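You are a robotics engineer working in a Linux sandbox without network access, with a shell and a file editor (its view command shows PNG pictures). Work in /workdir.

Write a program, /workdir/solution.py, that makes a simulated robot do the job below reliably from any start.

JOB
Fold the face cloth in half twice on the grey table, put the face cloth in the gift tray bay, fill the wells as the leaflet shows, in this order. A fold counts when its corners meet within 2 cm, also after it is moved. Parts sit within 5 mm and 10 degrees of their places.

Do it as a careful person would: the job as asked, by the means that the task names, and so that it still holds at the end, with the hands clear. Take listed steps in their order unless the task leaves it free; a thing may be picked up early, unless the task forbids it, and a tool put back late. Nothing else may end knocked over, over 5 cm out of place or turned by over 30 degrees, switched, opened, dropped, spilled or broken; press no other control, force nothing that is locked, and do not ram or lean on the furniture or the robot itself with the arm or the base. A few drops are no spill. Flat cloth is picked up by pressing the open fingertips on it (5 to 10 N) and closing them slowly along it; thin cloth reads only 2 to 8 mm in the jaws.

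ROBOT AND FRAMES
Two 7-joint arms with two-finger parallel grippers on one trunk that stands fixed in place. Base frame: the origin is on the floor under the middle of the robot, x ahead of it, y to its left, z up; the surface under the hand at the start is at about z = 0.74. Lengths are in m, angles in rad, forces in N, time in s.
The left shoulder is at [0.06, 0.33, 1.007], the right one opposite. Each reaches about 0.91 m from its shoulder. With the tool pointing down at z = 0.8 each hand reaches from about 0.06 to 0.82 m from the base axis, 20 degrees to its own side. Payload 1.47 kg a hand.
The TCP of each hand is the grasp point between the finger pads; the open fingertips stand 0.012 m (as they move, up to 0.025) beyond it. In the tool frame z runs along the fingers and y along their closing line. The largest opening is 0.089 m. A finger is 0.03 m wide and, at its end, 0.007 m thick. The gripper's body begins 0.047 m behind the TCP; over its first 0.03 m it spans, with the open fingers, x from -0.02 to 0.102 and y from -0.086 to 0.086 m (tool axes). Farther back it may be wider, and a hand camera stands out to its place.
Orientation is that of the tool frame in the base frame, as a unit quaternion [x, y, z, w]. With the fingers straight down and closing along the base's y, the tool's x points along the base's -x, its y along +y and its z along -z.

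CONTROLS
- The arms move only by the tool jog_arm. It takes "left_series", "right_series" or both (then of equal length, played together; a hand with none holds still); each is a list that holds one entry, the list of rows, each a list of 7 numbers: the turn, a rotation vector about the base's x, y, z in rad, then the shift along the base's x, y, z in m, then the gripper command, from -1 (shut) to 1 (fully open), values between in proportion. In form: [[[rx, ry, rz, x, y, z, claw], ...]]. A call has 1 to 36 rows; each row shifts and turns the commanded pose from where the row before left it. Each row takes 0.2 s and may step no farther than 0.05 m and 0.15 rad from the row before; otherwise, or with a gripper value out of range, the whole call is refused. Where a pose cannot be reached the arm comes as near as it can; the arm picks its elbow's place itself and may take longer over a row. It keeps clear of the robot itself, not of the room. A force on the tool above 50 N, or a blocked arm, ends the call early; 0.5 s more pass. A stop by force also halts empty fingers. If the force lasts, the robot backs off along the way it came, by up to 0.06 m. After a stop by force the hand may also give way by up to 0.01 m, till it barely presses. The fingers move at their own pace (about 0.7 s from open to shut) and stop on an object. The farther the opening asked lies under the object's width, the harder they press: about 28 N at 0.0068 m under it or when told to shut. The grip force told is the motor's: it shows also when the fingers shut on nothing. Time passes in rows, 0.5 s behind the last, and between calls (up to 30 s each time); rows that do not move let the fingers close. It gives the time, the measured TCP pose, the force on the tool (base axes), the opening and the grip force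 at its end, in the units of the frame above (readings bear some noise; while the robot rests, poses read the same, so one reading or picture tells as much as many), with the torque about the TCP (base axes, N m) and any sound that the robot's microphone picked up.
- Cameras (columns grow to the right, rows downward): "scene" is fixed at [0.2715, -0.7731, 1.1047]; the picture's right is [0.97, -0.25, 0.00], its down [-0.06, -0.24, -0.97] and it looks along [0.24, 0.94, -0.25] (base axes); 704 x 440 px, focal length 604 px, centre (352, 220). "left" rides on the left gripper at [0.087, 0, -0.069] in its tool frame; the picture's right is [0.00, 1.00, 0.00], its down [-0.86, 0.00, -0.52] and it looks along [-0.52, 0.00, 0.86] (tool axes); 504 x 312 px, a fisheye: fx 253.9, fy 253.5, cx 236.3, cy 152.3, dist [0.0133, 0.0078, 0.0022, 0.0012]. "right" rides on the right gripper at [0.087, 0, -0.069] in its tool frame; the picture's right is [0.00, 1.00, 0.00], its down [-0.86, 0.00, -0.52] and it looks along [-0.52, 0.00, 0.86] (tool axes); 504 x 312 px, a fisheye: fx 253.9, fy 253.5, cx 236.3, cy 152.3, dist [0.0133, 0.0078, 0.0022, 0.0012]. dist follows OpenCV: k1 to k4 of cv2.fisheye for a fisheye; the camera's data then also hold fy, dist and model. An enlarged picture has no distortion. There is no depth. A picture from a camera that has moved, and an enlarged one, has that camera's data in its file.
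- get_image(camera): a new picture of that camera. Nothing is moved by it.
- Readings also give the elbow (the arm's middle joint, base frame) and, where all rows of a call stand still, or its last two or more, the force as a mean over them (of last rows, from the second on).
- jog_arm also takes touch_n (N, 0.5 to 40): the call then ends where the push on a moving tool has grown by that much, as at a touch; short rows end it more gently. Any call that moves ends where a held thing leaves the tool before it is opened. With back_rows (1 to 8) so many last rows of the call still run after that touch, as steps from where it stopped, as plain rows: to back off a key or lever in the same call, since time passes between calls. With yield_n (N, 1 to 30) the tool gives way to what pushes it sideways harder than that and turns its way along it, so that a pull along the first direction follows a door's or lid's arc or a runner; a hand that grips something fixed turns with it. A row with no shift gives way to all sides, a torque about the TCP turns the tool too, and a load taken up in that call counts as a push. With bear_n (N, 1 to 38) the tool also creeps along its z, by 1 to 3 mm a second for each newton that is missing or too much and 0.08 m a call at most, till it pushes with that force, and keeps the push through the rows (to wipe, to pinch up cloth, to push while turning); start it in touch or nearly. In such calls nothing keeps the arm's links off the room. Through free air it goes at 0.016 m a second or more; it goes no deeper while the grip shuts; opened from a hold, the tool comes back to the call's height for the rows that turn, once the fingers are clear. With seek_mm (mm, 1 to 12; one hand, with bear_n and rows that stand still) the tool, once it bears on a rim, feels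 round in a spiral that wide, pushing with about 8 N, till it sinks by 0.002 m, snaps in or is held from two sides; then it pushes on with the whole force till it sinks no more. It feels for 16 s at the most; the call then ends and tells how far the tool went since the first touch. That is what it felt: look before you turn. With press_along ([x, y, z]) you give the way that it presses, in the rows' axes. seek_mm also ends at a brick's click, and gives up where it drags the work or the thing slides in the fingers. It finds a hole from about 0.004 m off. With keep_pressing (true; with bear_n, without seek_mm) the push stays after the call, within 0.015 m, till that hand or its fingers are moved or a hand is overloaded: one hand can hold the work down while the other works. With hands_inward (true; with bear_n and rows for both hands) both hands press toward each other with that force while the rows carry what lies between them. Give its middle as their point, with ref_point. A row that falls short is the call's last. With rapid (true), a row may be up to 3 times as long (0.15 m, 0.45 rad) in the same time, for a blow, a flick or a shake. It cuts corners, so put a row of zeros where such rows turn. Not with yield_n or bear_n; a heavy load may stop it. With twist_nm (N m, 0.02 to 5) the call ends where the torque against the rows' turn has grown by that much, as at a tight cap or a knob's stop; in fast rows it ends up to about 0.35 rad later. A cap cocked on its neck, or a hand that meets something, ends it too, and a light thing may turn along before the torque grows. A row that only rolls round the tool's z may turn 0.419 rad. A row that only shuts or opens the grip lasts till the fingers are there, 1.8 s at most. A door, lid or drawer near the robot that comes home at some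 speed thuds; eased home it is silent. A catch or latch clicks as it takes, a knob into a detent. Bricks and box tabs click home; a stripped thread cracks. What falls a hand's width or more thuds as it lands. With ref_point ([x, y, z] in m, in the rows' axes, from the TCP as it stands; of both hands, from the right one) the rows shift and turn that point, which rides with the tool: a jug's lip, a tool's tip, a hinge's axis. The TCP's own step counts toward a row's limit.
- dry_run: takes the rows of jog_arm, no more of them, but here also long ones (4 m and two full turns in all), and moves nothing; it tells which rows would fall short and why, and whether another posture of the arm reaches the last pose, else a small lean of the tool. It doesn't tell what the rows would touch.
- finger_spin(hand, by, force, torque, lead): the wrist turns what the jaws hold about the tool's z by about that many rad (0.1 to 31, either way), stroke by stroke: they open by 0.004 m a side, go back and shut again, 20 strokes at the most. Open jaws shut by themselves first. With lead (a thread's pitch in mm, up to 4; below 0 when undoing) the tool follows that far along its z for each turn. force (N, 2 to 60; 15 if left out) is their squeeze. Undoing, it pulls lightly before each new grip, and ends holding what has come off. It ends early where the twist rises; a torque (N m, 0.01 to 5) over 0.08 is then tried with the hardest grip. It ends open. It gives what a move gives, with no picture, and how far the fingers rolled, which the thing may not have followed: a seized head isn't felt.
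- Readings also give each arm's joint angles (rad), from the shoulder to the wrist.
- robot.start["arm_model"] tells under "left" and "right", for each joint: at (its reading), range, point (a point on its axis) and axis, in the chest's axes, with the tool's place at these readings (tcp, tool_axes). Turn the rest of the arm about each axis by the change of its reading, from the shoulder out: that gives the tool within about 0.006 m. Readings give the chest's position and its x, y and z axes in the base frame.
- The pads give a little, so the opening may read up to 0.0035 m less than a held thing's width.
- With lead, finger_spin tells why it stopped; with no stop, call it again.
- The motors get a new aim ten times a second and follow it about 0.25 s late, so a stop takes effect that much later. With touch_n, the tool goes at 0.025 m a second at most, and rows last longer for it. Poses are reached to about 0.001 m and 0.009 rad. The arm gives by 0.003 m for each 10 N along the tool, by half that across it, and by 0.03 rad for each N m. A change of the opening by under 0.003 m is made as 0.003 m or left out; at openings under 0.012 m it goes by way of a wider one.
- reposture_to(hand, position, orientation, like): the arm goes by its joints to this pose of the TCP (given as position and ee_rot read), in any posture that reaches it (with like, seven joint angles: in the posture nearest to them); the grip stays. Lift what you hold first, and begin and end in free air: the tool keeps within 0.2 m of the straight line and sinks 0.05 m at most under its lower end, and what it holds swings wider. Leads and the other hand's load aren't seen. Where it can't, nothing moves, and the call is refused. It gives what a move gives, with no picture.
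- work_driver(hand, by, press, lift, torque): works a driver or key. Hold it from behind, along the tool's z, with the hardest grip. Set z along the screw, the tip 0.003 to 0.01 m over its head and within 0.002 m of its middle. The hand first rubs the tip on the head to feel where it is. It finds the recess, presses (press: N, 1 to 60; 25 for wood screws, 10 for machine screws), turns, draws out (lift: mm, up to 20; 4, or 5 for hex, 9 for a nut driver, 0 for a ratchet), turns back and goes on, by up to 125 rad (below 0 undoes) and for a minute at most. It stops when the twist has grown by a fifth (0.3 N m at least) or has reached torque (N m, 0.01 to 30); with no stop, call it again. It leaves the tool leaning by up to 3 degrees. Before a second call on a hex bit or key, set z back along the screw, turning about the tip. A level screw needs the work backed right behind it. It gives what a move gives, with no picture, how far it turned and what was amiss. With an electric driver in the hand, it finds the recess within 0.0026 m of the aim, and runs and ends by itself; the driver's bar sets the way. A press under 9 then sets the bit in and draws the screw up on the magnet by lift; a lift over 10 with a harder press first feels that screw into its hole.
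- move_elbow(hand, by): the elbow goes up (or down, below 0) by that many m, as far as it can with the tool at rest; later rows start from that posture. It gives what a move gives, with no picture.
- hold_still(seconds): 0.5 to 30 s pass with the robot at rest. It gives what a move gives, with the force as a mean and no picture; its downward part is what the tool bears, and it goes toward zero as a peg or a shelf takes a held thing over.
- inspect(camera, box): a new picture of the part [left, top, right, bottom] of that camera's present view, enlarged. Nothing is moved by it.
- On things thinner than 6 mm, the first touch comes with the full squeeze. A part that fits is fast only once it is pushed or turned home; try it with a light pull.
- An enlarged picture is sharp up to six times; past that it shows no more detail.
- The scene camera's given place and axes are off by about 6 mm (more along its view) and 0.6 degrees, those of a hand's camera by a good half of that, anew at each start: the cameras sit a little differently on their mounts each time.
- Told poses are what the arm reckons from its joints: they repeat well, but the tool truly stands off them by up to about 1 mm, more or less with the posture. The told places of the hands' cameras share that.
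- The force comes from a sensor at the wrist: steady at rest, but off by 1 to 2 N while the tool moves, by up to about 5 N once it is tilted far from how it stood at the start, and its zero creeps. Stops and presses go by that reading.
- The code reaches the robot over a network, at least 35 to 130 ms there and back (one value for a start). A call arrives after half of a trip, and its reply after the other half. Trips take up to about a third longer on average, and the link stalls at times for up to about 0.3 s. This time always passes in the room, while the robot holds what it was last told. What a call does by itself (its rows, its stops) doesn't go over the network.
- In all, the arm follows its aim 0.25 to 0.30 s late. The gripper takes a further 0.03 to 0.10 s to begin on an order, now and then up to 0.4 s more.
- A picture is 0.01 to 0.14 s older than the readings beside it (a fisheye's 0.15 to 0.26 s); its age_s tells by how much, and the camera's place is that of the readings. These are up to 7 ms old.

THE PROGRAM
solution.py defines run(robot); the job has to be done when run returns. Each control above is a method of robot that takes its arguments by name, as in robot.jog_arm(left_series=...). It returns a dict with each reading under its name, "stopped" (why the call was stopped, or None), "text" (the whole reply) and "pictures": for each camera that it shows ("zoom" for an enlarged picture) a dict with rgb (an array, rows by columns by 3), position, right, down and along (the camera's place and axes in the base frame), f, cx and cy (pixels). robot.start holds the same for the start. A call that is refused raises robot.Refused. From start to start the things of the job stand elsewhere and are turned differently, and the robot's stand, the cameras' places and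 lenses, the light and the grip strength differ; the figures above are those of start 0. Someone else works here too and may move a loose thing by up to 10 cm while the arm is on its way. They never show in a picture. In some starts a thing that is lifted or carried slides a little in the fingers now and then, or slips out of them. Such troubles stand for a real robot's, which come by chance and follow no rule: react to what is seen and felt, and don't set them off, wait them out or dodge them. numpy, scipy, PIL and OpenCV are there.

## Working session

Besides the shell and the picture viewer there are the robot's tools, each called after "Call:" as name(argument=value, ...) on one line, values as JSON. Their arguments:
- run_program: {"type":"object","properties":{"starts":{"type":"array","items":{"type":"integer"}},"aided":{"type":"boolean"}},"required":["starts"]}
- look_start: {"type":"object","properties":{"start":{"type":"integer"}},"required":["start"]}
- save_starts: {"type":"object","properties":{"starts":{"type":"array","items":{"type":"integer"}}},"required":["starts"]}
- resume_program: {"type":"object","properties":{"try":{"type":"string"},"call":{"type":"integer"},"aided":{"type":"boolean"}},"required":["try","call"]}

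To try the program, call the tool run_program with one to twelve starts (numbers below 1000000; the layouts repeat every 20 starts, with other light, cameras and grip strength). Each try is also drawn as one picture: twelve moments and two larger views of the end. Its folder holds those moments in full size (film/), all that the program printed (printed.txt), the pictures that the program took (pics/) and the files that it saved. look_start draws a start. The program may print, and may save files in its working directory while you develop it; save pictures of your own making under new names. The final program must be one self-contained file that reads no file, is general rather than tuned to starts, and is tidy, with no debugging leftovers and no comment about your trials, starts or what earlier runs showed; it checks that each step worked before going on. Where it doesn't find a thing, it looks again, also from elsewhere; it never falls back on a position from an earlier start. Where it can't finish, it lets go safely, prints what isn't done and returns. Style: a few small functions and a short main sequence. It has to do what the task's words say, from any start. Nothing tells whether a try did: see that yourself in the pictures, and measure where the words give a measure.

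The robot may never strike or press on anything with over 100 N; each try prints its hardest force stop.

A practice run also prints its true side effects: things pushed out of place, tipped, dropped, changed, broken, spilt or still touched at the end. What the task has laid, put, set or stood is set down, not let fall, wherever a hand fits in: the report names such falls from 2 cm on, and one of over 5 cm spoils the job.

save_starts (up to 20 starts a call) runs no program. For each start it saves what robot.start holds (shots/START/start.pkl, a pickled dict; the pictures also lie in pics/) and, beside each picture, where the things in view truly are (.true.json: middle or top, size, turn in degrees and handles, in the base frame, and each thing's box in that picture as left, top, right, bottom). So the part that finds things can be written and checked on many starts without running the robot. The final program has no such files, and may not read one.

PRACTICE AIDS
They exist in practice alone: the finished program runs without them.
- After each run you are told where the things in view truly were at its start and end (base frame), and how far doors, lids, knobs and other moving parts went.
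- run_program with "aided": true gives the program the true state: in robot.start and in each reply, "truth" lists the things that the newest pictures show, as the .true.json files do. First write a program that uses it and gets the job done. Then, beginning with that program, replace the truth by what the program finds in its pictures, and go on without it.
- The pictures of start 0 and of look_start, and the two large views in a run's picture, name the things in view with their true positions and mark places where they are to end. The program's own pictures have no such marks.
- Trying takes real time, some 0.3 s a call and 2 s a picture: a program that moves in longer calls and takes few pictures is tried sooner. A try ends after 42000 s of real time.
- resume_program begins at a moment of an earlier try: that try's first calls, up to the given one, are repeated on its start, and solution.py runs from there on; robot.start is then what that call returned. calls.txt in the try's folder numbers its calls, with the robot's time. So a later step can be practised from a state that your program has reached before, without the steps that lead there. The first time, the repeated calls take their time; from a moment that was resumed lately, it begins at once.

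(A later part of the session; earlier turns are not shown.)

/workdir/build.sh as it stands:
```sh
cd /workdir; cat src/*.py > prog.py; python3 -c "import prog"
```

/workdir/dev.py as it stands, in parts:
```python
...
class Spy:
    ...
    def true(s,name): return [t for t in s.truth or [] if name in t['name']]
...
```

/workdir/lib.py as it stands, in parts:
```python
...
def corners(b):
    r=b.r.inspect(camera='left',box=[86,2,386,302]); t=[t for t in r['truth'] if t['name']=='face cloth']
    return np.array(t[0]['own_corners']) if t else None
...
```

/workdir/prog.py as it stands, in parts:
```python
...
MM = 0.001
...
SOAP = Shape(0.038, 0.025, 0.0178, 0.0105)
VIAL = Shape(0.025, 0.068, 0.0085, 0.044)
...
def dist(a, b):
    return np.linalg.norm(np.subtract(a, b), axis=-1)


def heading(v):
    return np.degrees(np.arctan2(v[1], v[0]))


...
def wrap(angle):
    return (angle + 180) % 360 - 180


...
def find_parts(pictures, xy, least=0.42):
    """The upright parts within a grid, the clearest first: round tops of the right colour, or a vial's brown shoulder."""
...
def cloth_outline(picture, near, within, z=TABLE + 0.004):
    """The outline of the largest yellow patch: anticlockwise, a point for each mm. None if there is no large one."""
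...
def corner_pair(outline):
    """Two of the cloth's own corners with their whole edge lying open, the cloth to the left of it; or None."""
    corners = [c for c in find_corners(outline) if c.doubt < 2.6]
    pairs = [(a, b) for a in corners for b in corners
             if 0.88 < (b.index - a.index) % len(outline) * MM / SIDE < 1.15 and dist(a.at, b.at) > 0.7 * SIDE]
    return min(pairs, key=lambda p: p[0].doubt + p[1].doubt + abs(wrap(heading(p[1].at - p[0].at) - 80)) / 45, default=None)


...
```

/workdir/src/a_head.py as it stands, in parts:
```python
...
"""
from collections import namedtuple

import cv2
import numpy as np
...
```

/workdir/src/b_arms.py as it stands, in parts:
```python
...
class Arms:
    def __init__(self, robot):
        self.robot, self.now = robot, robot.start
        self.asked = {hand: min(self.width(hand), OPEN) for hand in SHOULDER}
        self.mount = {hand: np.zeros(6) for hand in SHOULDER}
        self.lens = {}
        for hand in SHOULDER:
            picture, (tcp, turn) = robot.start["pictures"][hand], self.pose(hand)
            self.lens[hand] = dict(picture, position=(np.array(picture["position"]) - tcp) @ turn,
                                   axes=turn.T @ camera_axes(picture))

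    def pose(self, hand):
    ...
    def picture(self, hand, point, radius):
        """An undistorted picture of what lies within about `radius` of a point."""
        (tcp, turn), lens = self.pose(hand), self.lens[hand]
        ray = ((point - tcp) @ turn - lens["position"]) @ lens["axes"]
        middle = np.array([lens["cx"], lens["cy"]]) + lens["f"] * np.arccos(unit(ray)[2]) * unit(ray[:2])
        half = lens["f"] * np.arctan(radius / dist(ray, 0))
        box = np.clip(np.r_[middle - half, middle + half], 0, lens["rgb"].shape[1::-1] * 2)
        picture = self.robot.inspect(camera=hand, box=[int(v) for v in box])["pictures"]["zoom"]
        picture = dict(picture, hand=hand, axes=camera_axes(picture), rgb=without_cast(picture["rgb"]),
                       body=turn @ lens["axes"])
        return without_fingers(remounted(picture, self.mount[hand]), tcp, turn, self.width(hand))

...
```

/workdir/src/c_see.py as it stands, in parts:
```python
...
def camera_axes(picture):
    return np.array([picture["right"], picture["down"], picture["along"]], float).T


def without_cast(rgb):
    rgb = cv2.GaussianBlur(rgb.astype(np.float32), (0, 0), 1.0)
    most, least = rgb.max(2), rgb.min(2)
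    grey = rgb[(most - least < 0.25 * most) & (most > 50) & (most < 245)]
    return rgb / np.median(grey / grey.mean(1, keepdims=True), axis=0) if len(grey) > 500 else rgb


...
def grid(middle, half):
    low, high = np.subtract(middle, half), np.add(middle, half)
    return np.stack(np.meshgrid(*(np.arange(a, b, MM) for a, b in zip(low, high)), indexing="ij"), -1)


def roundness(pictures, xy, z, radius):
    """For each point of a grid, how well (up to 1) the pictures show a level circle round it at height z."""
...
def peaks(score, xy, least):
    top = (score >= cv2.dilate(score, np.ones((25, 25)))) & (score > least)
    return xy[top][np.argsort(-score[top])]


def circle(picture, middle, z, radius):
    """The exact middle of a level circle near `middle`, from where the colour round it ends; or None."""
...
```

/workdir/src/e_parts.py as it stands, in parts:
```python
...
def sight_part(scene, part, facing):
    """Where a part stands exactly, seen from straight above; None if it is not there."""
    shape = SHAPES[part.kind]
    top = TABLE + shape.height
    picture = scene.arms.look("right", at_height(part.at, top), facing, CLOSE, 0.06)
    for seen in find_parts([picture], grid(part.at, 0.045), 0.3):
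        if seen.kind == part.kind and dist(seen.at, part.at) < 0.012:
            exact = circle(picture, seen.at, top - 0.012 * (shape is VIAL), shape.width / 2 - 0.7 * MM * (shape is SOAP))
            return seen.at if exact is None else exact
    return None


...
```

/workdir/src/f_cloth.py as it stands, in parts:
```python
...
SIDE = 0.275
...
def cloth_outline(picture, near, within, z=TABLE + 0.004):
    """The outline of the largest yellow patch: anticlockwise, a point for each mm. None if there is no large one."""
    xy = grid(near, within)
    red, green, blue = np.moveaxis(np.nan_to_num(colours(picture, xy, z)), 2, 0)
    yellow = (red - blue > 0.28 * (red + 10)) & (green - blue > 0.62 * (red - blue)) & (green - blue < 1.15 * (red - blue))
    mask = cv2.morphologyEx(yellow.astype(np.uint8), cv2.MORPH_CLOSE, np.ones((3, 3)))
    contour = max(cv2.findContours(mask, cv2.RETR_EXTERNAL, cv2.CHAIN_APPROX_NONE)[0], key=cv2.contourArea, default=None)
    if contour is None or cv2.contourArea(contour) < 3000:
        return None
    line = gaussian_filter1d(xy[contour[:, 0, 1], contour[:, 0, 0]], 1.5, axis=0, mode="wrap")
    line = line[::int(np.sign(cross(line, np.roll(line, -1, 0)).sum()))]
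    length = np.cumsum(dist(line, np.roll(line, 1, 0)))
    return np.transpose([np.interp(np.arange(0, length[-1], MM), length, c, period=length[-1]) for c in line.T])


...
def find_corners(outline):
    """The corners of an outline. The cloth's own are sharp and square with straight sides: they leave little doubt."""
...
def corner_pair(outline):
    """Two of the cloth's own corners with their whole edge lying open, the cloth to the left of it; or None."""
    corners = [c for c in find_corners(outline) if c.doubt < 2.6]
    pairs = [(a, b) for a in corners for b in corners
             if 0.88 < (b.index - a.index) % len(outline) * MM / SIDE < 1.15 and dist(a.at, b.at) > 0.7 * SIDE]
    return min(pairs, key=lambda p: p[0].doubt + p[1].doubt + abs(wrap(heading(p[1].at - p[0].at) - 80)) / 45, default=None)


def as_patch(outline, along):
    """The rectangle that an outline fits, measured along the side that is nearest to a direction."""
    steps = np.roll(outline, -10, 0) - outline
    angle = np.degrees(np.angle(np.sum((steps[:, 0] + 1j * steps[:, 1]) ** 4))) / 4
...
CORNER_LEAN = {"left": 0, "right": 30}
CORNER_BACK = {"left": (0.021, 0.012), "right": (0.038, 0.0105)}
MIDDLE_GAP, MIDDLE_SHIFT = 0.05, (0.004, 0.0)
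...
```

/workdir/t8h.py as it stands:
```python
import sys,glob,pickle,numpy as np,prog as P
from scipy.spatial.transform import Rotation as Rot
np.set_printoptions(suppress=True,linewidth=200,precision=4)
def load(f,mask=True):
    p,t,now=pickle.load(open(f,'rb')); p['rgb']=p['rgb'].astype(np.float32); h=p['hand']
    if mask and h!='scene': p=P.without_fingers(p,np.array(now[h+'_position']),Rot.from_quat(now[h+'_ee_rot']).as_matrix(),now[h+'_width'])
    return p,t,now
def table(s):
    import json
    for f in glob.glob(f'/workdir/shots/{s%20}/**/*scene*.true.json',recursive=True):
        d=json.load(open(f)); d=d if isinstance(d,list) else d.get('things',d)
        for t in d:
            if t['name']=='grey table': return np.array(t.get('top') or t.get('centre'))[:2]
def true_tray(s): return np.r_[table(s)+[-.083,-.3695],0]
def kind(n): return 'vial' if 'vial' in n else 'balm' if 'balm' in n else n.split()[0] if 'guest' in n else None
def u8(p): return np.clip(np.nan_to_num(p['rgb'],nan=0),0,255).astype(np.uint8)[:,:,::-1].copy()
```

```bash
cd /workdir && cat solution.py dev.py t15.py
```

```text
import sys; sys.path.insert(0,'/workdir')
import prog as P, dev
from dev import *
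from prog import *
def fold_a(scene,strip,side,gap=0.046,inset=0.026):
    arms,ahead=scene.arms,toward(strip.along); turn=tool(strip.along-90); off=side*toward(strip.along-90)
    a=strip.middle-ahead*(strip.length/2-inset)+off; c=strip.middle+ahead*(strip.length/2-0.075)+off
    arms.travel(left=fingers_at(a,0.1,turn,gap))
    if not P.pinch(arms,'left',a,turn,gap): return False
    way=[fingers_at(a+(c-a)*(0.5*s+0.25*(1-np.cos(np.pi*s))),0.008+0.08*np.sin(np.pi*s)+0.018*s,turn) for s in np.linspace(0,1,11)[1:]]
    arms.move({'left':way},step=0.035); P.release_ahead(arms,0.08,ahead)
def wide(scene,square,diag):
    arms=scene.arms; u,v=toward(square.along),toward(square.along-90); gap=0.086
    corner=square.middle+u*square.length/2+v*square.width/2
    if diag: d=square.along-45; start=corner-toward(d)*(0.034+gap/2)
    else: d=square.along; start=corner-u*(0.022+gap/2)-v*0.04
    rot=scene.tray[2]+90-square.along; e=d+rot
    end=on_tray(scene.tray,BAY_MIDDLE)+dist(start,square.middle)*toward(heading(start-square.middle)+rot)
    lean=least_lean('left',end-0.06*toward(e)+0.012*toward(e-90),TABLE+0.12,e-90)
    turn,there=tool(d-90,lean),tool(e-90,lean)
    arms.reposture('left',fingers_at(start,0.22,turn,gap))
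    if not P.pinch(arms,'left',start,turn,gap,8,0.03): return False
    way=[fingers_at(start-s*toward(d),h,turn) for s,h in((0,0.04),(0.02,0.1),(0.03,0.15))]
    way+=[fingers_at(end+[-0.03,0.16],0.15,there),fingers_at(end-0.05*toward(e),0.14,there)]
    arms.move({'left':way},step=0.03)
    arms.move({'left':[fingers_at(end-s*toward(e),h,there) for s,h in((0.05,0.11),(0.03,0.07),(0.005,0.04),(0,0.03))]},step=0.025)
    arms.move({'left':[fingers_at(end,-0.005,there)]},touch_n=4)
    arms.move({'left':[Via()]+[Via(opening=o) for o in(.03,.042,.054,.066,.078,gap,gap)]},bear_n=4,press_along=[0,0,-1])
    arms.move({'left':[Via(arms.pose('left')[0]+0.06*UP)]})
#        fold2: kind gap side   carry
V={3:('C',.05,0,'S',.05),5:('C',.05,0,'D',0),1:('C',.04,0,'S',.05),8:('C',.04,0,'D',0),0:('C',.045,.025,'S',.06),12:('C',.045,.025,'W',0),
   4:('C',.035,.01,'S',.06),16:('C',.05,.04,'D',0),11:('A',.046,0,'S',.05),19:('A',.046,0,'D',0),7:('A',.046,.03,'S',.06),10:('A',.046,.03,'W',0)}
def run(robot):
    spy=Spy(robot); s=start_no(); keep_pictures(P,spy); watch_cloth(P,spy); watch_parts(P,spy)
    trace(P,spy,'can_take take_corners first_fold second_fold into_bay as_patch',args=False)
    v=V[s%20]; log('variant',v)
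    P.REST['right']=Via((0.47,-0.45,1.12),tool(-10,10))
    r=P.Arms.reposture
    def rp(self,hand,via):
        t=spy.t; j=self.now['left_joint angles']; r(self,hand,via); log('reposture %.1f s'%(spy.t-t),j,self.now['left_joint angles'])
    P.Arms.reposture=rp
    def finish(scene,near):
        arms=scene.arms; spy.on=True
        def look(near):
            o=look_at_cloth(scene,near); p=P.as_patch(o,90); zoom(P,spy,at_height(p.middle,.76)); return p
        strip=look(near)
        if v[0]=='C':
            P.MIDDLE_GAP=v[1]; P.MIDDLE_SHIFT=(0.004,v[2]); P.second_fold(scene,strip); P.release_ahead(arms,v[1],toward(-90))
        else: fold_a(scene,strip,v[2])
        square=look(strip.middle)
        if v[3]=='S':
            P.SPINE_GAP=v[4]; P.SPINE_INSET=v[4]/2-0.01; P.into_bay(scene,square); P.release_ahead(arms,0.036,toward(scene.tray[2]-90))
        else: wide(scene,square,v[3]=='D')
        p=look(on_tray(scene.tray,BAY_MIDDLE)); log('bay off',np.round((p.middle-on_tray(scene.tray,BAY_MIDDLE))*1000))
    P.finish=finish
    arms=P.Arms(spy); scene=P.Scene(arms)
    P.fold_cloth(scene)
"""logging wrappers for development"""
import os,time,pickle,functools,numpy as np
np.set_printoptions(suppress=True,linewidth=200,precision=4)
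def log(*a):
    with open('log.txt','a') as f: print(*a,file=f)
def start_no(): return int(os.getcwd().split('start')[-1].split('_')[0])
class Spy:
    def __init__(s,r): s._r=r; s.start=r.start; s.Refused=r.Refused; s.t=0; s.n=0; s.truth=r.start.get('truth'); s.known={}; s.shots=[]
    def true(s,name): return [t for t in s.truth or [] if name in t['name']]
    def __getattr__(s,n):
        def f(**k):
            t=time.time(); r=getattr(s._r,n)(**k); s.t=r.get('time',s.t); s.n+=1
            if 'truth' in r and r['pictures']: s.truth=r['truth']
            keep=[l for l in r['text'].split('\n') if not any(x in l for x in('chest','elbow','joint','torque','ee_rot')) or 'reach' in l or 'stop' in l]
            with open('texts.txt','a') as g: print(s.n,n,'real %.1f'%(time.time()-t),{a:(len(b[0]) if 'series' in a else b) for a,b in k.items()},' | '.join(keep),file=g)
            for l in r['text'].split('\n'):
                if 'out of reach' in l: log('   !!',s.n,l[:170])
            return r
        return f
def fmt(x):
    if isinstance(x,np.ndarray): return str(np.round(x,4)) if x.size<13 else 'arr'
    if isinstance(x,(tuple,list)): return '('+','.join(fmt(y) for y in x[:12])+')'
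    if isinstance(x,float): return '%.4f'%x
    if isinstance(x,dict): return 'dict'
    return str(x) if isinstance(x,(str,int,bool,np.bool_,type(None))) else '.'
def trace(P,spy,names,args=True):
    for n in names.split():
        def w(f,n=n):
            @functools.wraps(f)
            def g(*a,**k):
                r=f(*a,**k); log('%d t=%.1f'%(spy.n,spy.t),n,fmt([x for x in a if fmt(x) not in('.','dict')]) if args else '','->',fmt(r)); return r
            return g
        setattr(P,n,w(getattr(P,n)))
def keep_pictures(P,spy):
    f=P.Arms.picture
    def g(self,hand,point,radius):
        p=f(self,hand,point,radius); q=dict(p,rgb=np.clip(p['rgb'],0,400).astype(np.float16),point=np.array(point))
        pickle.dump((q,spy.truth,{k:v for k,v in self.now.items() if k not in('pictures','truth','text')}),open('pic_%03d.pkl'%spy.n,'wb')); return p
    P.Arms.picture=g
def cloth_truth(spy):
    t=spy.true('face cloth'); return np.array(t[0]['own_corners']) if t else None
def cstr(spy,O):
    c=cloth_truth(spy)
    if c is None: return 'none'
    c=np.rint((c-[*O,.74])*1000).astype(int); t=spy.true('face cloth')[0]
    d=c[:,None]-c[None]; sp=np.linalg.norm(d[...,:2],axis=2).max()
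    if sp<90:
        m=np.rint(c[:,:2].mean(0)).astype(int)
        return 'at %d,%d: '%tuple(m)+' '.join('%d,%d,%d'%tuple(q-[*m,0]) for q in c)+' SPREAD %d/%d open %.2f top %d'%(sp,np.linalg.norm(d,axis=2).max(),t['lies_open'],(t['top_z']-.74)*1000)
    return ' '.join('%d,%d,%d'%tuple(q) for q in c)+' open %.2f top %d'%(t['lies_open'],(t['top_z']-.74)*1000)
def watch_cloth(P,spy):
    """truth of the corners at each picture, and a scene picture after each move with cloth in a hand"""
    import cv2
    O=np.array([t for t in spy.start['truth'] if t['name']=='grey table'][0]['top'][:2]); spy.O=O; spy.on=False; spy.both=False
    f=P.Arms.picture
    def g(self,hand,point,radius):
        p=f(self,hand,point,radius)
        if spy.on: log('   pic',spy.n,hand,cstr(spy,O))
        return p
    P.Arms.picture=g
    m=P.Arms.move
    def h(self,ways,*a,**k):
        r=m(self,ways,*a,**k)
        if spy.on and any(self.asked[x]==0 for x in ways) and (len(ways)==1 or spy.both):
            w=' '.join('%s w%.1f tip%s'%(x[0],self.width(x)*1000,np.rint((self.pose(x)[0]+self.pose(x)[1][:,2]*.0245-[*O,.74])*1000).astype(int)) for x in ways)
            zoom(P,spy,self.pose(list(ways)[0])[0])
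            log('   mv',spy.n,'t%.1f'%spy.t,w,'|',cstr(spy,O),'STOP' if r else '')
        return r
    P.Arms.move=h
def watch_parts(P,spy):
    """true place of the held part against the program's idea, just before it goes in"""
    f=P.insert
    def g(arms,foot,xy,turn):
        spy.get_image(camera='right'); b=P.foot_place(arms,foot)
        c=[t for t in spy.truth if any(k in t['name'] for k in('guest','vial','balm'))]
        if c:
            t=min(c,key=lambda t:np.linalg.norm(np.array(t['centre'])-b-[0,0,.02]))
            log('   held',t['name'],np.round((np.array(t['centre'])-[0,0,t['size'][2]/2]-b)*1000,1),'tilt',t['tilt'])
        t0=spy.t; r=f(arms,foot,xy,turn); log('%d t=%.1f insert %s took %.1f foot z %.1f'%(spy.n,spy.t,r,spy.t-t0,(P.foot_place(arms,foot)[2]-.744)*1000)); return r
    P.insert=g

def zoom(P,spy,p,half=0.13):
    import cv2
    c=spy.start['pictures']['scene']; c=dict(c,axes=P.camera_axes(c),position=np.array(c['position']))
    p=np.array([p[0],p[1],(p[2]+.74)/2]); uv=P.pixels(c,p); h=c['f']*half/np.linalg.norm(p-c['position'])
    H,W=c['rgb'].shape[:2]; box=np.clip([uv[0]-h,uv[1]-.75*h,uv[0]+h,uv[1]+.75*h],0,[W,H,W,H])
    try: im=spy.inspect(camera='scene',box=[int(v) for v in box])['pictures']['zoom']['rgb']
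    except Exception: im=spy.get_image(camera='scene')['pictures']['scene']['rgb']
    cv2.imwrite('sc_%03d.jpg'%spy.n,im[:,:,::-1])
import pickle,glob,numpy as np,cv2,prog as P
from t8h import *
def cast(rgb):
    rgb=rgb[::4,::4].reshape(-1,3).astype(np.float32); rgb=rgb[(rgb.min(1)>40)&(rgb.max(1)<240)]
    c=rgb/rgb.mean(1,keepdims=True); m=np.median(c,0)
    for _ in range(3): m=np.median(c[np.linalg.norm(c-m,axis=1)<0.12],0)
    return m
for s in range(20):
    st=pickle.load(open(f'shots/{s}/start.pkl','rb')); O=table(s); out=[]
    for h in('left','right'):
        p=st['pictures'][h]; m=cast(p['rgb'])
        ax=P.camera_axes(p); pts=P.at_height(P.grid(O+[-.28,.2 if h=='left' else -.2],(.07,.15))[::7,::7].reshape(-1,2),.74); r=(pts-p['position'])@ax
        uv=(p['f']*np.arccos(r[:,2]/np.linalg.norm(r,axis=1))[:,None]*r[:,:2]/np.linalg.norm(r[:,:2],axis=1)[:,None]+[p['cx'],p['cy']]).astype(int)
        uv=uv[(uv>=0).all(1)&(uv<[504,312]).all(1)]; c=p['rgb'][uv[:,1],uv[:,0]].astype(float); c=c[c.min(1)>70]
        out+=[m.round(2),(np.median(c/c.mean(1,keepdims=True),0)-m).round(2) if len(c)>20 else None]
    print(s,*out)
```

```bash
cd /workdir && python3 - <<'EOF'
import re
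def sub(f,a,b):
    s=open(f).read(); assert s.count(a)==1,(f,a,s.count(a)); open(f,'w').write(s.replace(a,b))
sub('src/c_see.py','''def without_cast(rgb):
    rgb = cv2.GaussianBlur(rgb.astype(np.float32), (0, 0), 1.0)
    most, least = rgb.max(2), rgb.min(2)
    grey = rgb[(most - least < 0.25 * most) & (most > 50) & (most < 245)]
    return rgb / np.median(grey / grey.mean(1, keepdims=True), axis=0) if len(grey) > 500 else rgb
''','''def colour_cast(rgb):
    """The tint that a camera gives to grey things, from a wide view of the mostly grey room."""
    rgb = rgb[(rgb.min(2) > 40) & (rgb.max(2) < 240)].astype(np.float32)
    tint = rgb / rgb.mean(1, keepdims=True)
    cast = np.median(tint, 0)
    for _ in range(3):
        cast = np.median(tint[dist(tint, cast) < 0.12], 0)
    return cast


def without_cast(rgb, cast):
    return np.minimum(cv2.GaussianBlur(rgb.astype(np.float32), (0, 0), 1.0) / cast, 255 / cast.max())
''')
sub('src/b_arms.py','''axes=turn.T @ camera_axes(picture))
''','''axes=turn.T @ camera_axes(picture), cast=colour_cast(picture["rgb"]))
''')
sub('src/b_arms.py','''        picture = dict(picture, hand=hand, axes=camera_axes(picture), rgb=without_cast(picture["rgb"]),
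                       body=turn @ lens["axes"])''','''        picture = dict(picture, hand=hand, axes=camera_axes(picture), body=turn @ lens["axes"],
                       rgb=without_cast(picture["rgb"], lens["cast"]))''')
sub('src/f_cloth.py','(green - blue < 1.15 * (red - blue))','(green - blue < 1.5 * (red - blue))')
sub('src/f_cloth.py','''    corners = [c for c in find_corners(outline) if c.doubt < 2.6]
    pairs = [(a, b) for a in corners for b in corners
             if 0.88 < (b.index - a.index) % len(outline) * MM / SIDE < 1.15 and dist(a.at, b.at) > 0.7 * SIDE]
    return min(pairs, key=lambda p: p[0].doubt + p[1].doubt + abs(wrap(heading(p[1].at - p[0].at) - 80)) / 45, default=None)
''','''    corners = [c for c in find_corners(outline) if c.doubt < 2.6]
    pairs = []
    for a, b in zip(corners, corners[1:] + corners[:1]):
        length, angle = (b.index - a.index) % len(outline) * MM, heading(b.at - a.at)
        askew = max(abs(wrap(a.inward - angle - 45)), abs(wrap(b.inward - angle - 135)))
        if 0.7 * SIDE < length < 1.15 * SIDE and dist(a.at, b.at) > 0.6 * SIDE and askew < 35:
            pairs.append((a.doubt + b.doubt + abs(wrap(angle - 80)) / 45 + abs(length - SIDE) / 0.02, a, b))
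    return min(pairs, key=lambda pair: pair[0])[1:] if pairs else None
''')
sub('src/f_cloth.py','CORNER_BACK = {"left": (0.021, 0.012), "right": (0.038, 0.0105)}','CORNER_BACK = {"left": (0.021, 0.006), "right": (0.036, 0.020)}')
sub('src/e_parts.py','''    for seen in find_parts([picture], grid(part.at, 0.045), 0.3):
        if seen.kind == part.kind and dist(seen.at, part.at) < 0.012:
            exact = circle(picture, seen.at, top - 0.012 * (shape is VIAL), shape.width / 2 - 0.7 * MM * (shape is SOAP))
            return seen.at if exact is None else exact
    return None
''','''    xy = grid(part.at, 0.045)
    if shape is SOAP:
        seen = peaks(roundness([picture], xy, top, shape.top), xy, 0.3)
    else:
        seen = [p.at for p in find_parts([picture], xy, 0.3) if p.kind == part.kind]
    for at in seen:
        if dist(at, part.at) < 0.012:
            exact = circle(picture, at, top - 0.012 * (shape is VIAL), shape.width / 2 - 0.7 * MM * (shape is SOAP))
            return at if exact is None else exact
    return None
''')
EOF
sh build.sh; ls runs | tail -13; grep -h "corner_pair\|drag\|can_take" runs/016_*/log.txt | head -30; cat runs/016_start3/log.txt; cat t14.py t8h.py pp.py mont.py
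```

```text
015_start9
016_start0
016_start1
016_start10
016_start11
016_start12
016_start16
016_start19
016_start3
016_start4
016_start5
016_start7
016_start8
40 t=61.2 can_take  -> False
48 t=75.7 can_take  -> True
24 t=35.7 can_take  -> False
40 t=62.6 can_take  -> False
40 t=67.7 can_take  -> False
48 t=82.6 can_take  -> True
32 t=53.1 can_take  -> False
40 t=67.7 can_take  -> True
32 t=50.2 can_take  -> False
24 t=34.1 can_take  -> False
32 t=48.8 can_take  -> True
40 t=64.7 can_take  -> False
48 t=78.7 can_take  -> True
32 t=54.2 can_take  -> False
40 t=68.9 can_take  -> True
88 t=111.2 can_take  -> False
112 t=150.4 can_take  -> False
24 t=38.1 can_take  -> False
32 t=53.8 can_take  -> True
24 t=36.2 can_take  -> False
32 t=49.9 can_take  -> True
32 t=51.9 can_take  -> False
40 t=66.3 can_take  -> True
variant ('C', 0.05, 0, 'S', 0.05)
   !! 14 right hand out of reach, approached as far as the arm can: row 5 (row 5: the arm is stretched; short by 0.003 m and 0.035 rad)
32 t=54.2 can_take  -> False
40 t=68.9 can_take  -> True
50 t=84.3 take_corners  -> True
57 t=98.9 first_fold  -> True
   pic 61 left -225,260,5 -216,-16,3 -219,-13,9 -227,259,15 open 0.50 top 20
61 t=106.8 as_patch  -> ([0.4749 0.4791],91.9665,0.2812,0.1386,0.9651)
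   mv 67 t114.7 l w10.0 tip[-283  123    8] | -225,242,5 -212,7,3 -215,10,9 -227,241,15 open 0.43 top 39 
   mv 69 t116.6 l w8.8 tip[-286  121  157] | at -221,123: -10,8,33 8,-3,34 10,-22,49 -7,18,43 SPREAD 43/43 open 0.10 top 178 
   mv 71 t119.9 l w8.8 tip[-263   63   19] | at -193,167: -11,15,11 3,9,4 17,-38,3 -10,14,20 SPREAD 59/61 open 0.26 top 43 
71 t=119.9 second_fold  -> True
   pic 74 left at -193,164: -10,15,10 3,10,4 16,-37,3 -10,14,20 SPREAD 58/59 open 0.28 top 33
74 t=125.0 as_patch  -> ([0.5007 0.4671],86.4044,0.1475,0.1581,0.8344)
reposture 2.5 s [0.452, -1.002, -0.628, 2.525, -0.648, 1.103, 0.314] [-0.71, -0.106, 0.513, 2.098, 0.056, 1.136, -0.283]
   mv 80 t133.1 l w10.5 tip[-260   49   13] | at -192,149: -10,14,10 4,11,4 18,-36,3 -10,11,20 SPREAD 57/57 open 0.26 top 37 
   mv 82 t137.8 l w10.0 tip[ -86 -101  157] | at -31,-92: 1,14,41 -1,-3,18 5,-33,43 -4,22,46 SPREAD 55/55 open 0.10 top 175 
   mv 84 t141.2 l w9.5 tip[ -84 -269   23] | at -26,-156: -3,5,18 -6,13,7 15,-25,7 -8,5,29 SPREAD 43/43 open 0.25 top 45 
84 t=141.2 into_bay  -> True
   pic 87 left at -26,-163: -2,6,17 -6,14,7 15,-25,7 -7,5,29 SPREAD 44/44 open 0.27 top 42
87 t=145.2 as_patch  -> ([0.6713 0.1337],91.3577,0.1524,0.1513,0.8878)
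bay off [-4. -7.]
import sys,glob,cv2
from t8h import *
ims=[]
for f in sys.argv[1:]:
    p,t,now=load(f); s=int(f.split('start')[1].split('/')[0]); O=table(s)
    o=P.cloth_outline(p,p['point'][:2],0.27); xy=P.grid(O+[-.2,.1],0.25)
    im=np.clip(np.nan_to_num(P.colours(p,xy,.744)),0,255).astype(np.uint8)[::-1,::-1,::-1].copy()
    px=lambda q:(int(499-(q[1]-xy[0,0,1])*1000),int(499-(q[0]-xy[0,0,0])*1000))
    c=[x for x in t if x['name']=='face cloth']
    for k,q in enumerate(c[0]['own_corners'] if c else []): cv2.putText(im,str(k),px(q),0,.5,(255,0,0),2); cv2.circle(im,px(q),2,(255,0,0),-1)
    if o is not None:
        for q in o[::4]: cv2.circle(im,px(q),0,(0,0,0),-1)
        for c in P.find_corners(o): cv2.circle(im,px(c.at),5,(0,0,255),1); cv2.putText(im,'%.1f'%c.doubt,px(c.at+[-.015,0]),0,.45,(0,0,255),1)
        pr=P.corner_pair(o)
        if pr: cv2.line(im,px(pr[0].at),px(pr[1].at),(0,160,0),2)
    cv2.putText(im,f[9:],(5,15),0,.5,(255,0,255),1); ims.append(im)
from mont import montage
cv2.imwrite('v/a.png',montage(ims,4,440))
import sys,glob,pickle,numpy as np,prog as P
from scipy.spatial.transform import Rotation as Rot
np.set_printoptions(suppress=True,linewidth=200,precision=4)
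def load(f,mask=True):
    p,t,now=pickle.load(open(f,'rb')); p['rgb']=p['rgb'].astype(np.float32); h=p['hand']
    if mask and h!='scene': p=P.without_fingers(p,np.array(now[h+'_position']),Rot.from_quat(now[h+'_ee_rot']).as_matrix(),now[h+'_width'])
    return p,t,now
def table(s):
    import json
    for f in glob.glob(f'/workdir/shots/{s%20}/**/*scene*.true.json',recursive=True):
        d=json.load(open(f)); d=d if isinstance(d,list) else d.get('things',d)
        for t in d:
            if t['name']=='grey table': return np.array(t.get('top') or t.get('centre'))[:2]
def true_tray(s): return np.r_[table(s)+[-.083,-.3695],0]
def kind(n): return 'vial' if 'vial' in n else 'balm' if 'balm' in n else n.split()[0] if 'guest' in n else None
def u8(p): return np.clip(np.nan_to_num(p['rgb'],nan=0),0,255).astype(np.uint8)[:,:,::-1].copy()
"""pp.py cols h run/pic_*.pkl -> v/a.png"""
import sys,pickle,numpy as np,cv2
from PIL import Image
cols,h=int(sys.argv[1]),int(sys.argv[2]); ims=[]
for f in sys.argv[3:]:
    p=pickle.load(open(f,'rb'))[0]; im=np.clip(p['rgb'].astype(np.float32),0,255).astype(np.uint8)
    im=cv2.resize(im,(int(im.shape[1]*h/im.shape[0]),h),interpolation=cv2.INTER_AREA)
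    cv2.putText(im,f.split('/')[-2][4:]+' '+f.split('_')[-1][:3],(3,14),0,.5,(255,0,255),1); ims.append(im)
w=max(i.shape[1] for i in ims); rows=(len(ims)+cols-1)//cols
out=np.zeros((rows*h,cols*w,3),np.uint8)
for k,i in enumerate(ims): out[k//cols*h:k//cols*h+h,k%cols*w:k%cols*w+i.shape[1]]=i
Image.fromarray(out).save('v/a.png'); print(out.shape)
import sys,cv2,numpy as np
def montage(ims,cols=3,h=400):
    ims=[cv2.resize(i,(int(i.shape[1]*h/i.shape[0]),h),interpolation=cv2.INTER_AREA) for i in ims]
    rows=[np.hstack(ims[i:i+cols]) for i in range(0,len(ims),cols)]
    W=max(r.shape[1] for r in rows)
    return np.vstack([np.pad(r,((0,0),(0,W-r.shape[1]),(0,0))) for r in rows])
if __name__=='__main__':
    cols,h=int(sys.argv[1]),int(sys.argv[2]); ims=[]
    for f in sys.argv[3:]:
        im=cv2.imread(f); cv2.putText(im,f.split('/')[-1][:-4],(5,20),0,0.6,(0,0,255),2); ims.append(im)
    cv2.imwrite('/workdir/v/a.png',montage(ims,cols,h))
```

```bash
cd /workdir && python3 - <<'EOF'
import glob
from t8h import *
out=[]
for d in sorted(glob.glob('runs/016_*')):
    for f in sorted(glob.glob(d+'/pic_*.pkl')):
        p,t,now=load(f,False)
        if p['hand']=='left' and abs(p['point'][2]-.74)<1e-6 and p['position'][2]>1.1:
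            c=[x for x in t if x['name']=='face cloth']
            if c and c[0]['lies_open']>0.55 or (c and c[0]['top_z']>.78):
                p,t,now=load(f); o=P.cloth_outline(p,p['point'][:2],0.27)
                pr=P.corner_pair(o) if o is not None else None
                cc=np.array(c[0]['own_corners'])[:,:2]
                print(f[5:], 'open %.2f'%c[0]['lies_open'], pr and [(int(P.dist(cc,q.at).argmin()),round(P.dist(cc,q.at).min()*1000)) for q in pr], pr and (round(P.dist(pr[0].at,pr[1].at)*1000),(pr[1].index-pr[0].index)%len(o),round(P.heading(pr[1].at-pr[0].at))))
EOF
```

```text
016_start0/pic_040.pkl open 0.36 None None
016_start0/pic_048.pkl open 0.42 None None
016_start1/pic_024.pkl open 0.36 None None
016_start1/pic_032.pkl open 0.38 [(2, 3), (3, 5)] (219, np.int64(238), 88)
016_start1/pic_040.pkl open 0.38 [(2, 3), (3, 3)] (218, np.int64(233), 81)
016_start1/pic_048.pkl open 0.51 [(2, 2), (3, 5)] (221, np.int64(239), 95)
016_start10/pic_040.pkl open 0.36 None None
016_start10/pic_048.pkl open 0.42 None None
016_start10/pic_080.pkl open 0.26 None None
016_start10/pic_096.pkl open 0.24 None None
016_start11/pic_032.pkl open 0.36 None None
016_start11/pic_040.pkl open 0.43 [(0, 70), (2, 3)] (238, np.int64(266), -61)
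016_start11/pic_072.pkl open 0.26 None None
016_start12/pic_032.pkl open 0.36 None None
016_start12/pic_040.pkl open 0.40 [(2, 3), (3, 4)] (224, np.int64(240), 84)
016_start12/pic_048.pkl open 0.44 [(2, 3), (3, 3)] (221, np.int64(234), 78)
016_start12/pic_056.pkl open 0.52 [(2, 2), (3, 4)] (214, np.int64(228), 74)
016_start16/pic_024.pkl open 0.36 None None
016_start16/pic_032.pkl open 0.38 [(2, 3), (3, 1)] (225, np.int64(245), 89)
016_start16/pic_082.pkl open 0.26 None None
016_start19/pic_040.pkl open 0.36 None None
016_start19/pic_048.pkl open 0.42 [(2, 3), (3, 6)] (249, np.int64(267), 76)
016_start19/pic_080.pkl open 0.26 None None
016_start19/pic_096.pkl open 0.24 None None
016_start3/pic_032.pkl open 0.36 None None
016_start3/pic_040.pkl open 0.44 [(2, 3), (3, 2)] (258, np.int64(275), 79)
016_start3/pic_087.pkl open 0.27 None None
016_start4/pic_088.pkl open 0.36 None None
016_start4/pic_096.pkl open 0.40 [(2, 2), (3, 2)] (218, np.int64(233), 83)
016_start4/pic_104.pkl open 0.41 [(2, 4), (3, 0)] (218, np.int64(231), 81)
016_start4/pic_112.pkl open 0.41 [(2, 3), (3, 1)] (211, np.int64(224), 77)
016_start5/pic_024.pkl open 0.36 None None
016_start5/pic_032.pkl open 0.42 [(0, 67), (2, 2)] (243, np.int64(270), -63)
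016_start5/pic_082.pkl open 0.28 None None
016_start7/pic_024.pkl open 0.36 None None
016_start7/pic_032.pkl open 0.40 [(2, 6), (3, 3)] (226, np.int64(245), 82)
016_start8/pic_032.pkl open 0.36 None None
016_start8/pic_040.pkl open 0.42 [(0, 64), (2, 3)] (241, np.int64(269), -61)
016_start8/pic_090.pkl open 0.25 None None
```

```bash
cd /workdir && python3 t14.py runs/016_start11/pic_032.pkl runs/016_start11/pic_040.pkl runs/016_start5/pic_032.pkl runs/016_start8/pic_040.pkl runs/016_start0/pic_048.pkl runs/016_start10/pic_048.pkl runs/016_start12/pic_040.pkl runs/016_start3/pic_040.pkl
```

```text
(no output)
```

View /workdir/v/a.png

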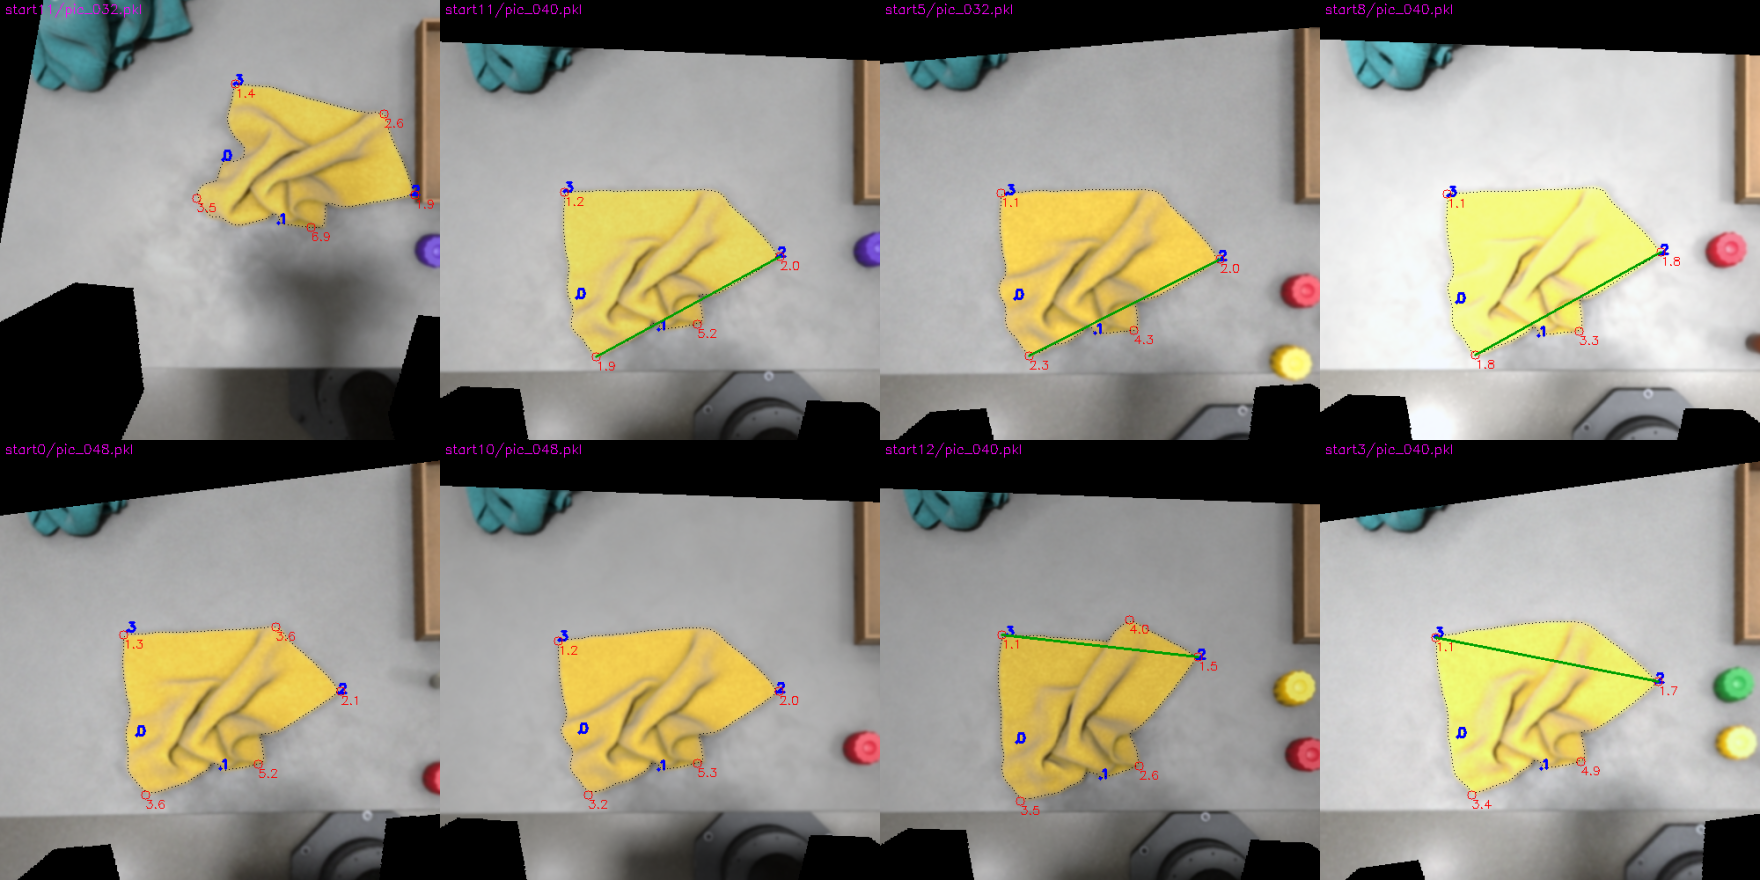

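```bash
cd /workdir && cat > sub.py <<'EOF'
def sub(f,a,b):
    f='/workdir/src/'+f if '/' not in f else f
    s=open(f).read(); assert s.count(a)==1,(f,a,s.count(a)); open(f,'w').write(s.replace(a,b))
EOF
python3 - <<'EOF'
from sub import sub
sub('f_cloth.py','for a, b in zip(corners, corners[1:] + corners[:1]):','for a, b in permutations(corners, 2):')
sub('f_cloth.py','askew < 35:','askew < 55:')
sub('f_cloth.py','abs(length - SIDE) / 0.02','abs(length - SIDE) / 0.04')
sub('a_head.py','from collections import namedtuple\n','from collections import namedtuple\nfrom itertools import permutations\n')
EOF
sh build.sh; cat > t16.py <<'EOF'
import glob,sys
from t8h import *
for d in sorted(glob.glob('runs/%s_*'%sys.argv[1])):
    for f in sorted(glob.glob(d+'/pic_*.pkl')):
        p,t,now=load(f,False)
        if p['hand']=='left' and abs(p['point'][2]-.74)<1e-6 and p['position'][2]>1.1:
            c=[x for x in t if x['name']=='face cloth']
            if c and c[0]['lies_open']>0.3 and c[0]['top_z']>.77:
                p,t,now=load(f); o=P.cloth_outline(p,p['point'][:2],0.27)
                pr=P.corner_pair(o) if o is not None else None
                cc=np.array(c[0]['own_corners'])[:,:2]
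                print(f[9:].replace('start','').replace('/pic','')[:-4], pr and [(int(P.dist(cc,q.at).argmin()),round(P.dist(cc,q.at).min()*1000)) for q in pr], pr and (round(P.dist(pr[0].at,pr[1].at)*1000),int((pr[1].index-pr[0].index)%len(o)),round(P.heading(pr[1].at-pr[0].at))),end='; ')
    print()
EOF
python3 t16.py 016; grep -h "yaw\|turn" shots/*/pics/*left*.true.json 2>/dev/null | head -0; python3 - <<'EOF'
import json,glob,numpy as np
from t8h import *
for s in range(20):
    f=glob.glob(f'/workdir/shots/{s}/**/*scene*.true.json',recursive=True)[0]
    d=json.load(open(f)); d=d if isinstance(d,list) else d.get('things',d)
    c=[t for t in d if t['name']=='face cloth']
    print(s,np.rint((np.array(c[0]['own_corners'])[:,:2]-table(s))*1000).astype(int).tolist() if c else None)
EOF
```

```text
0_040 [(2, 7), (3, 2)] (244, 273, 59); 0_048 [(2, 4), (3, 5)] (255, 274, 76); 
1_024 [(2, 5), (3, 1)] (239, 269, 59); 1_032 [(2, 3), (3, 5)] (219, 238, 88); 1_040 [(2, 3), (3, 3)] (218, 233, 81); 1_048 [(2, 2), (3, 5)] (221, 239, 95); 
10_040 [(2, 5), (3, 1)] (241, 271, 58); 10_048 [(2, 4), (3, 2)] (258, 276, 77); 
11_032 [(2, 5), (3, 1)] (240, 269, 58); 11_040 [(2, 3), (3, 1)] (255, 273, 73); 
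12_032 [(2, 5), (3, 3)] (243, 274, 58); 12_040 [(2, 3), (3, 4)] (224, 240, 84); 12_048 [(2, 3), (3, 3)] (221, 234, 78); 12_056 [(2, 2), (3, 4)] (214, 228, 74); 
16_024 [(2, 7), (3, 2)] (243, 273, 59); 16_032 [(2, 3), (3, 1)] (225, 245, 89); 
19_040 [(2, 5), (3, 6)] (247, 276, 57); 19_048 [(2, 3), (3, 6)] (249, 267, 76); 
3_032 [(2, 2), (3, 1)] (240, 269, 58); 3_040 [(2, 3), (3, 2)] (258, 275, 79); 
4_088 [(2, 4), (3, 2)] (237, 266, 58); 4_096 [(2, 2), (3, 2)] (218, 233, 83); 4_104 [(2, 4), (3, 0)] (218, 231, 81); 4_112 [(2, 3), (3, 1)] (211, 224, 77); 
5_024 [(2, 5), (3, 4)] (246, 275, 59); 5_032 [(2, 2), (3, 6)] (260, 280, 73); 
7_024 [(2, 7), (3, 4)] (243, 272, 59); 7_032 [(2, 6), (3, 3)] (226, 245, 82); 
8_032 [(2, 4), (3, 3)] (241, 270, 58); 8_040 [(2, 3), (3, 1)] (252, 272, 75); 
0 [[-133, 96], [-205, 33], [-173, -118], [-47, 83]]
1 [[-133, 96], [-205, 33], [-173, -118], [-47, 83]]
2 [[-133, 96], [-205, 33], [-173, -118], [-47, 83]]
3 [[-133, 96], [-205, 33], [-173, -119], [-47, 83]]
4 [[-133, 96], [-205, 33], [-173, -118], [-47, 83]]
5 [[-133, 96], [-205, 33], [-173, -118], [-47, 83]]
6 [[-133, 96], [-205, 33], [-173, -118], [-47, 83]]
7 [[-133, 96], [-205, 33], [-173, -118], [-47, 83]]
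8 [[-133, 96], [-205, 33], [-173, -118], [-47, 83]]
9 [[-133, 96], [-205, 33], [-173, -118], [-47, 83]]
10 [[-133, 96], [-205, 33], [-173, -118], [-47, 83]]
11 [[-133, 96], [-205, 33], [-173, -118], [-47, 83]]
12 [[-133, 96], [-205, 33], [-173, -118], [-47, 83]]
13 [[-133, 96], [-205, 33], [-173, -118], [-47, 83]]
14 [[-131, 94], [-205, 33], [-170, -68], [-51, 40]]
15 [[-133, 96], [-205, 33], [-173, -118], [-47, 83]]
16 [[-133, 96], [-205, 33], [-173, -118], [-47, 83]]
17 [[-133, 96], [-205, 33], [-173, -118], [-47, 83]]
18 [[-133, 96], [-205, 33], [-173, -118], [-47, 83]]
19 [[-133, 96], [-205, 33], [-173, -119], [-47, 83]]
```

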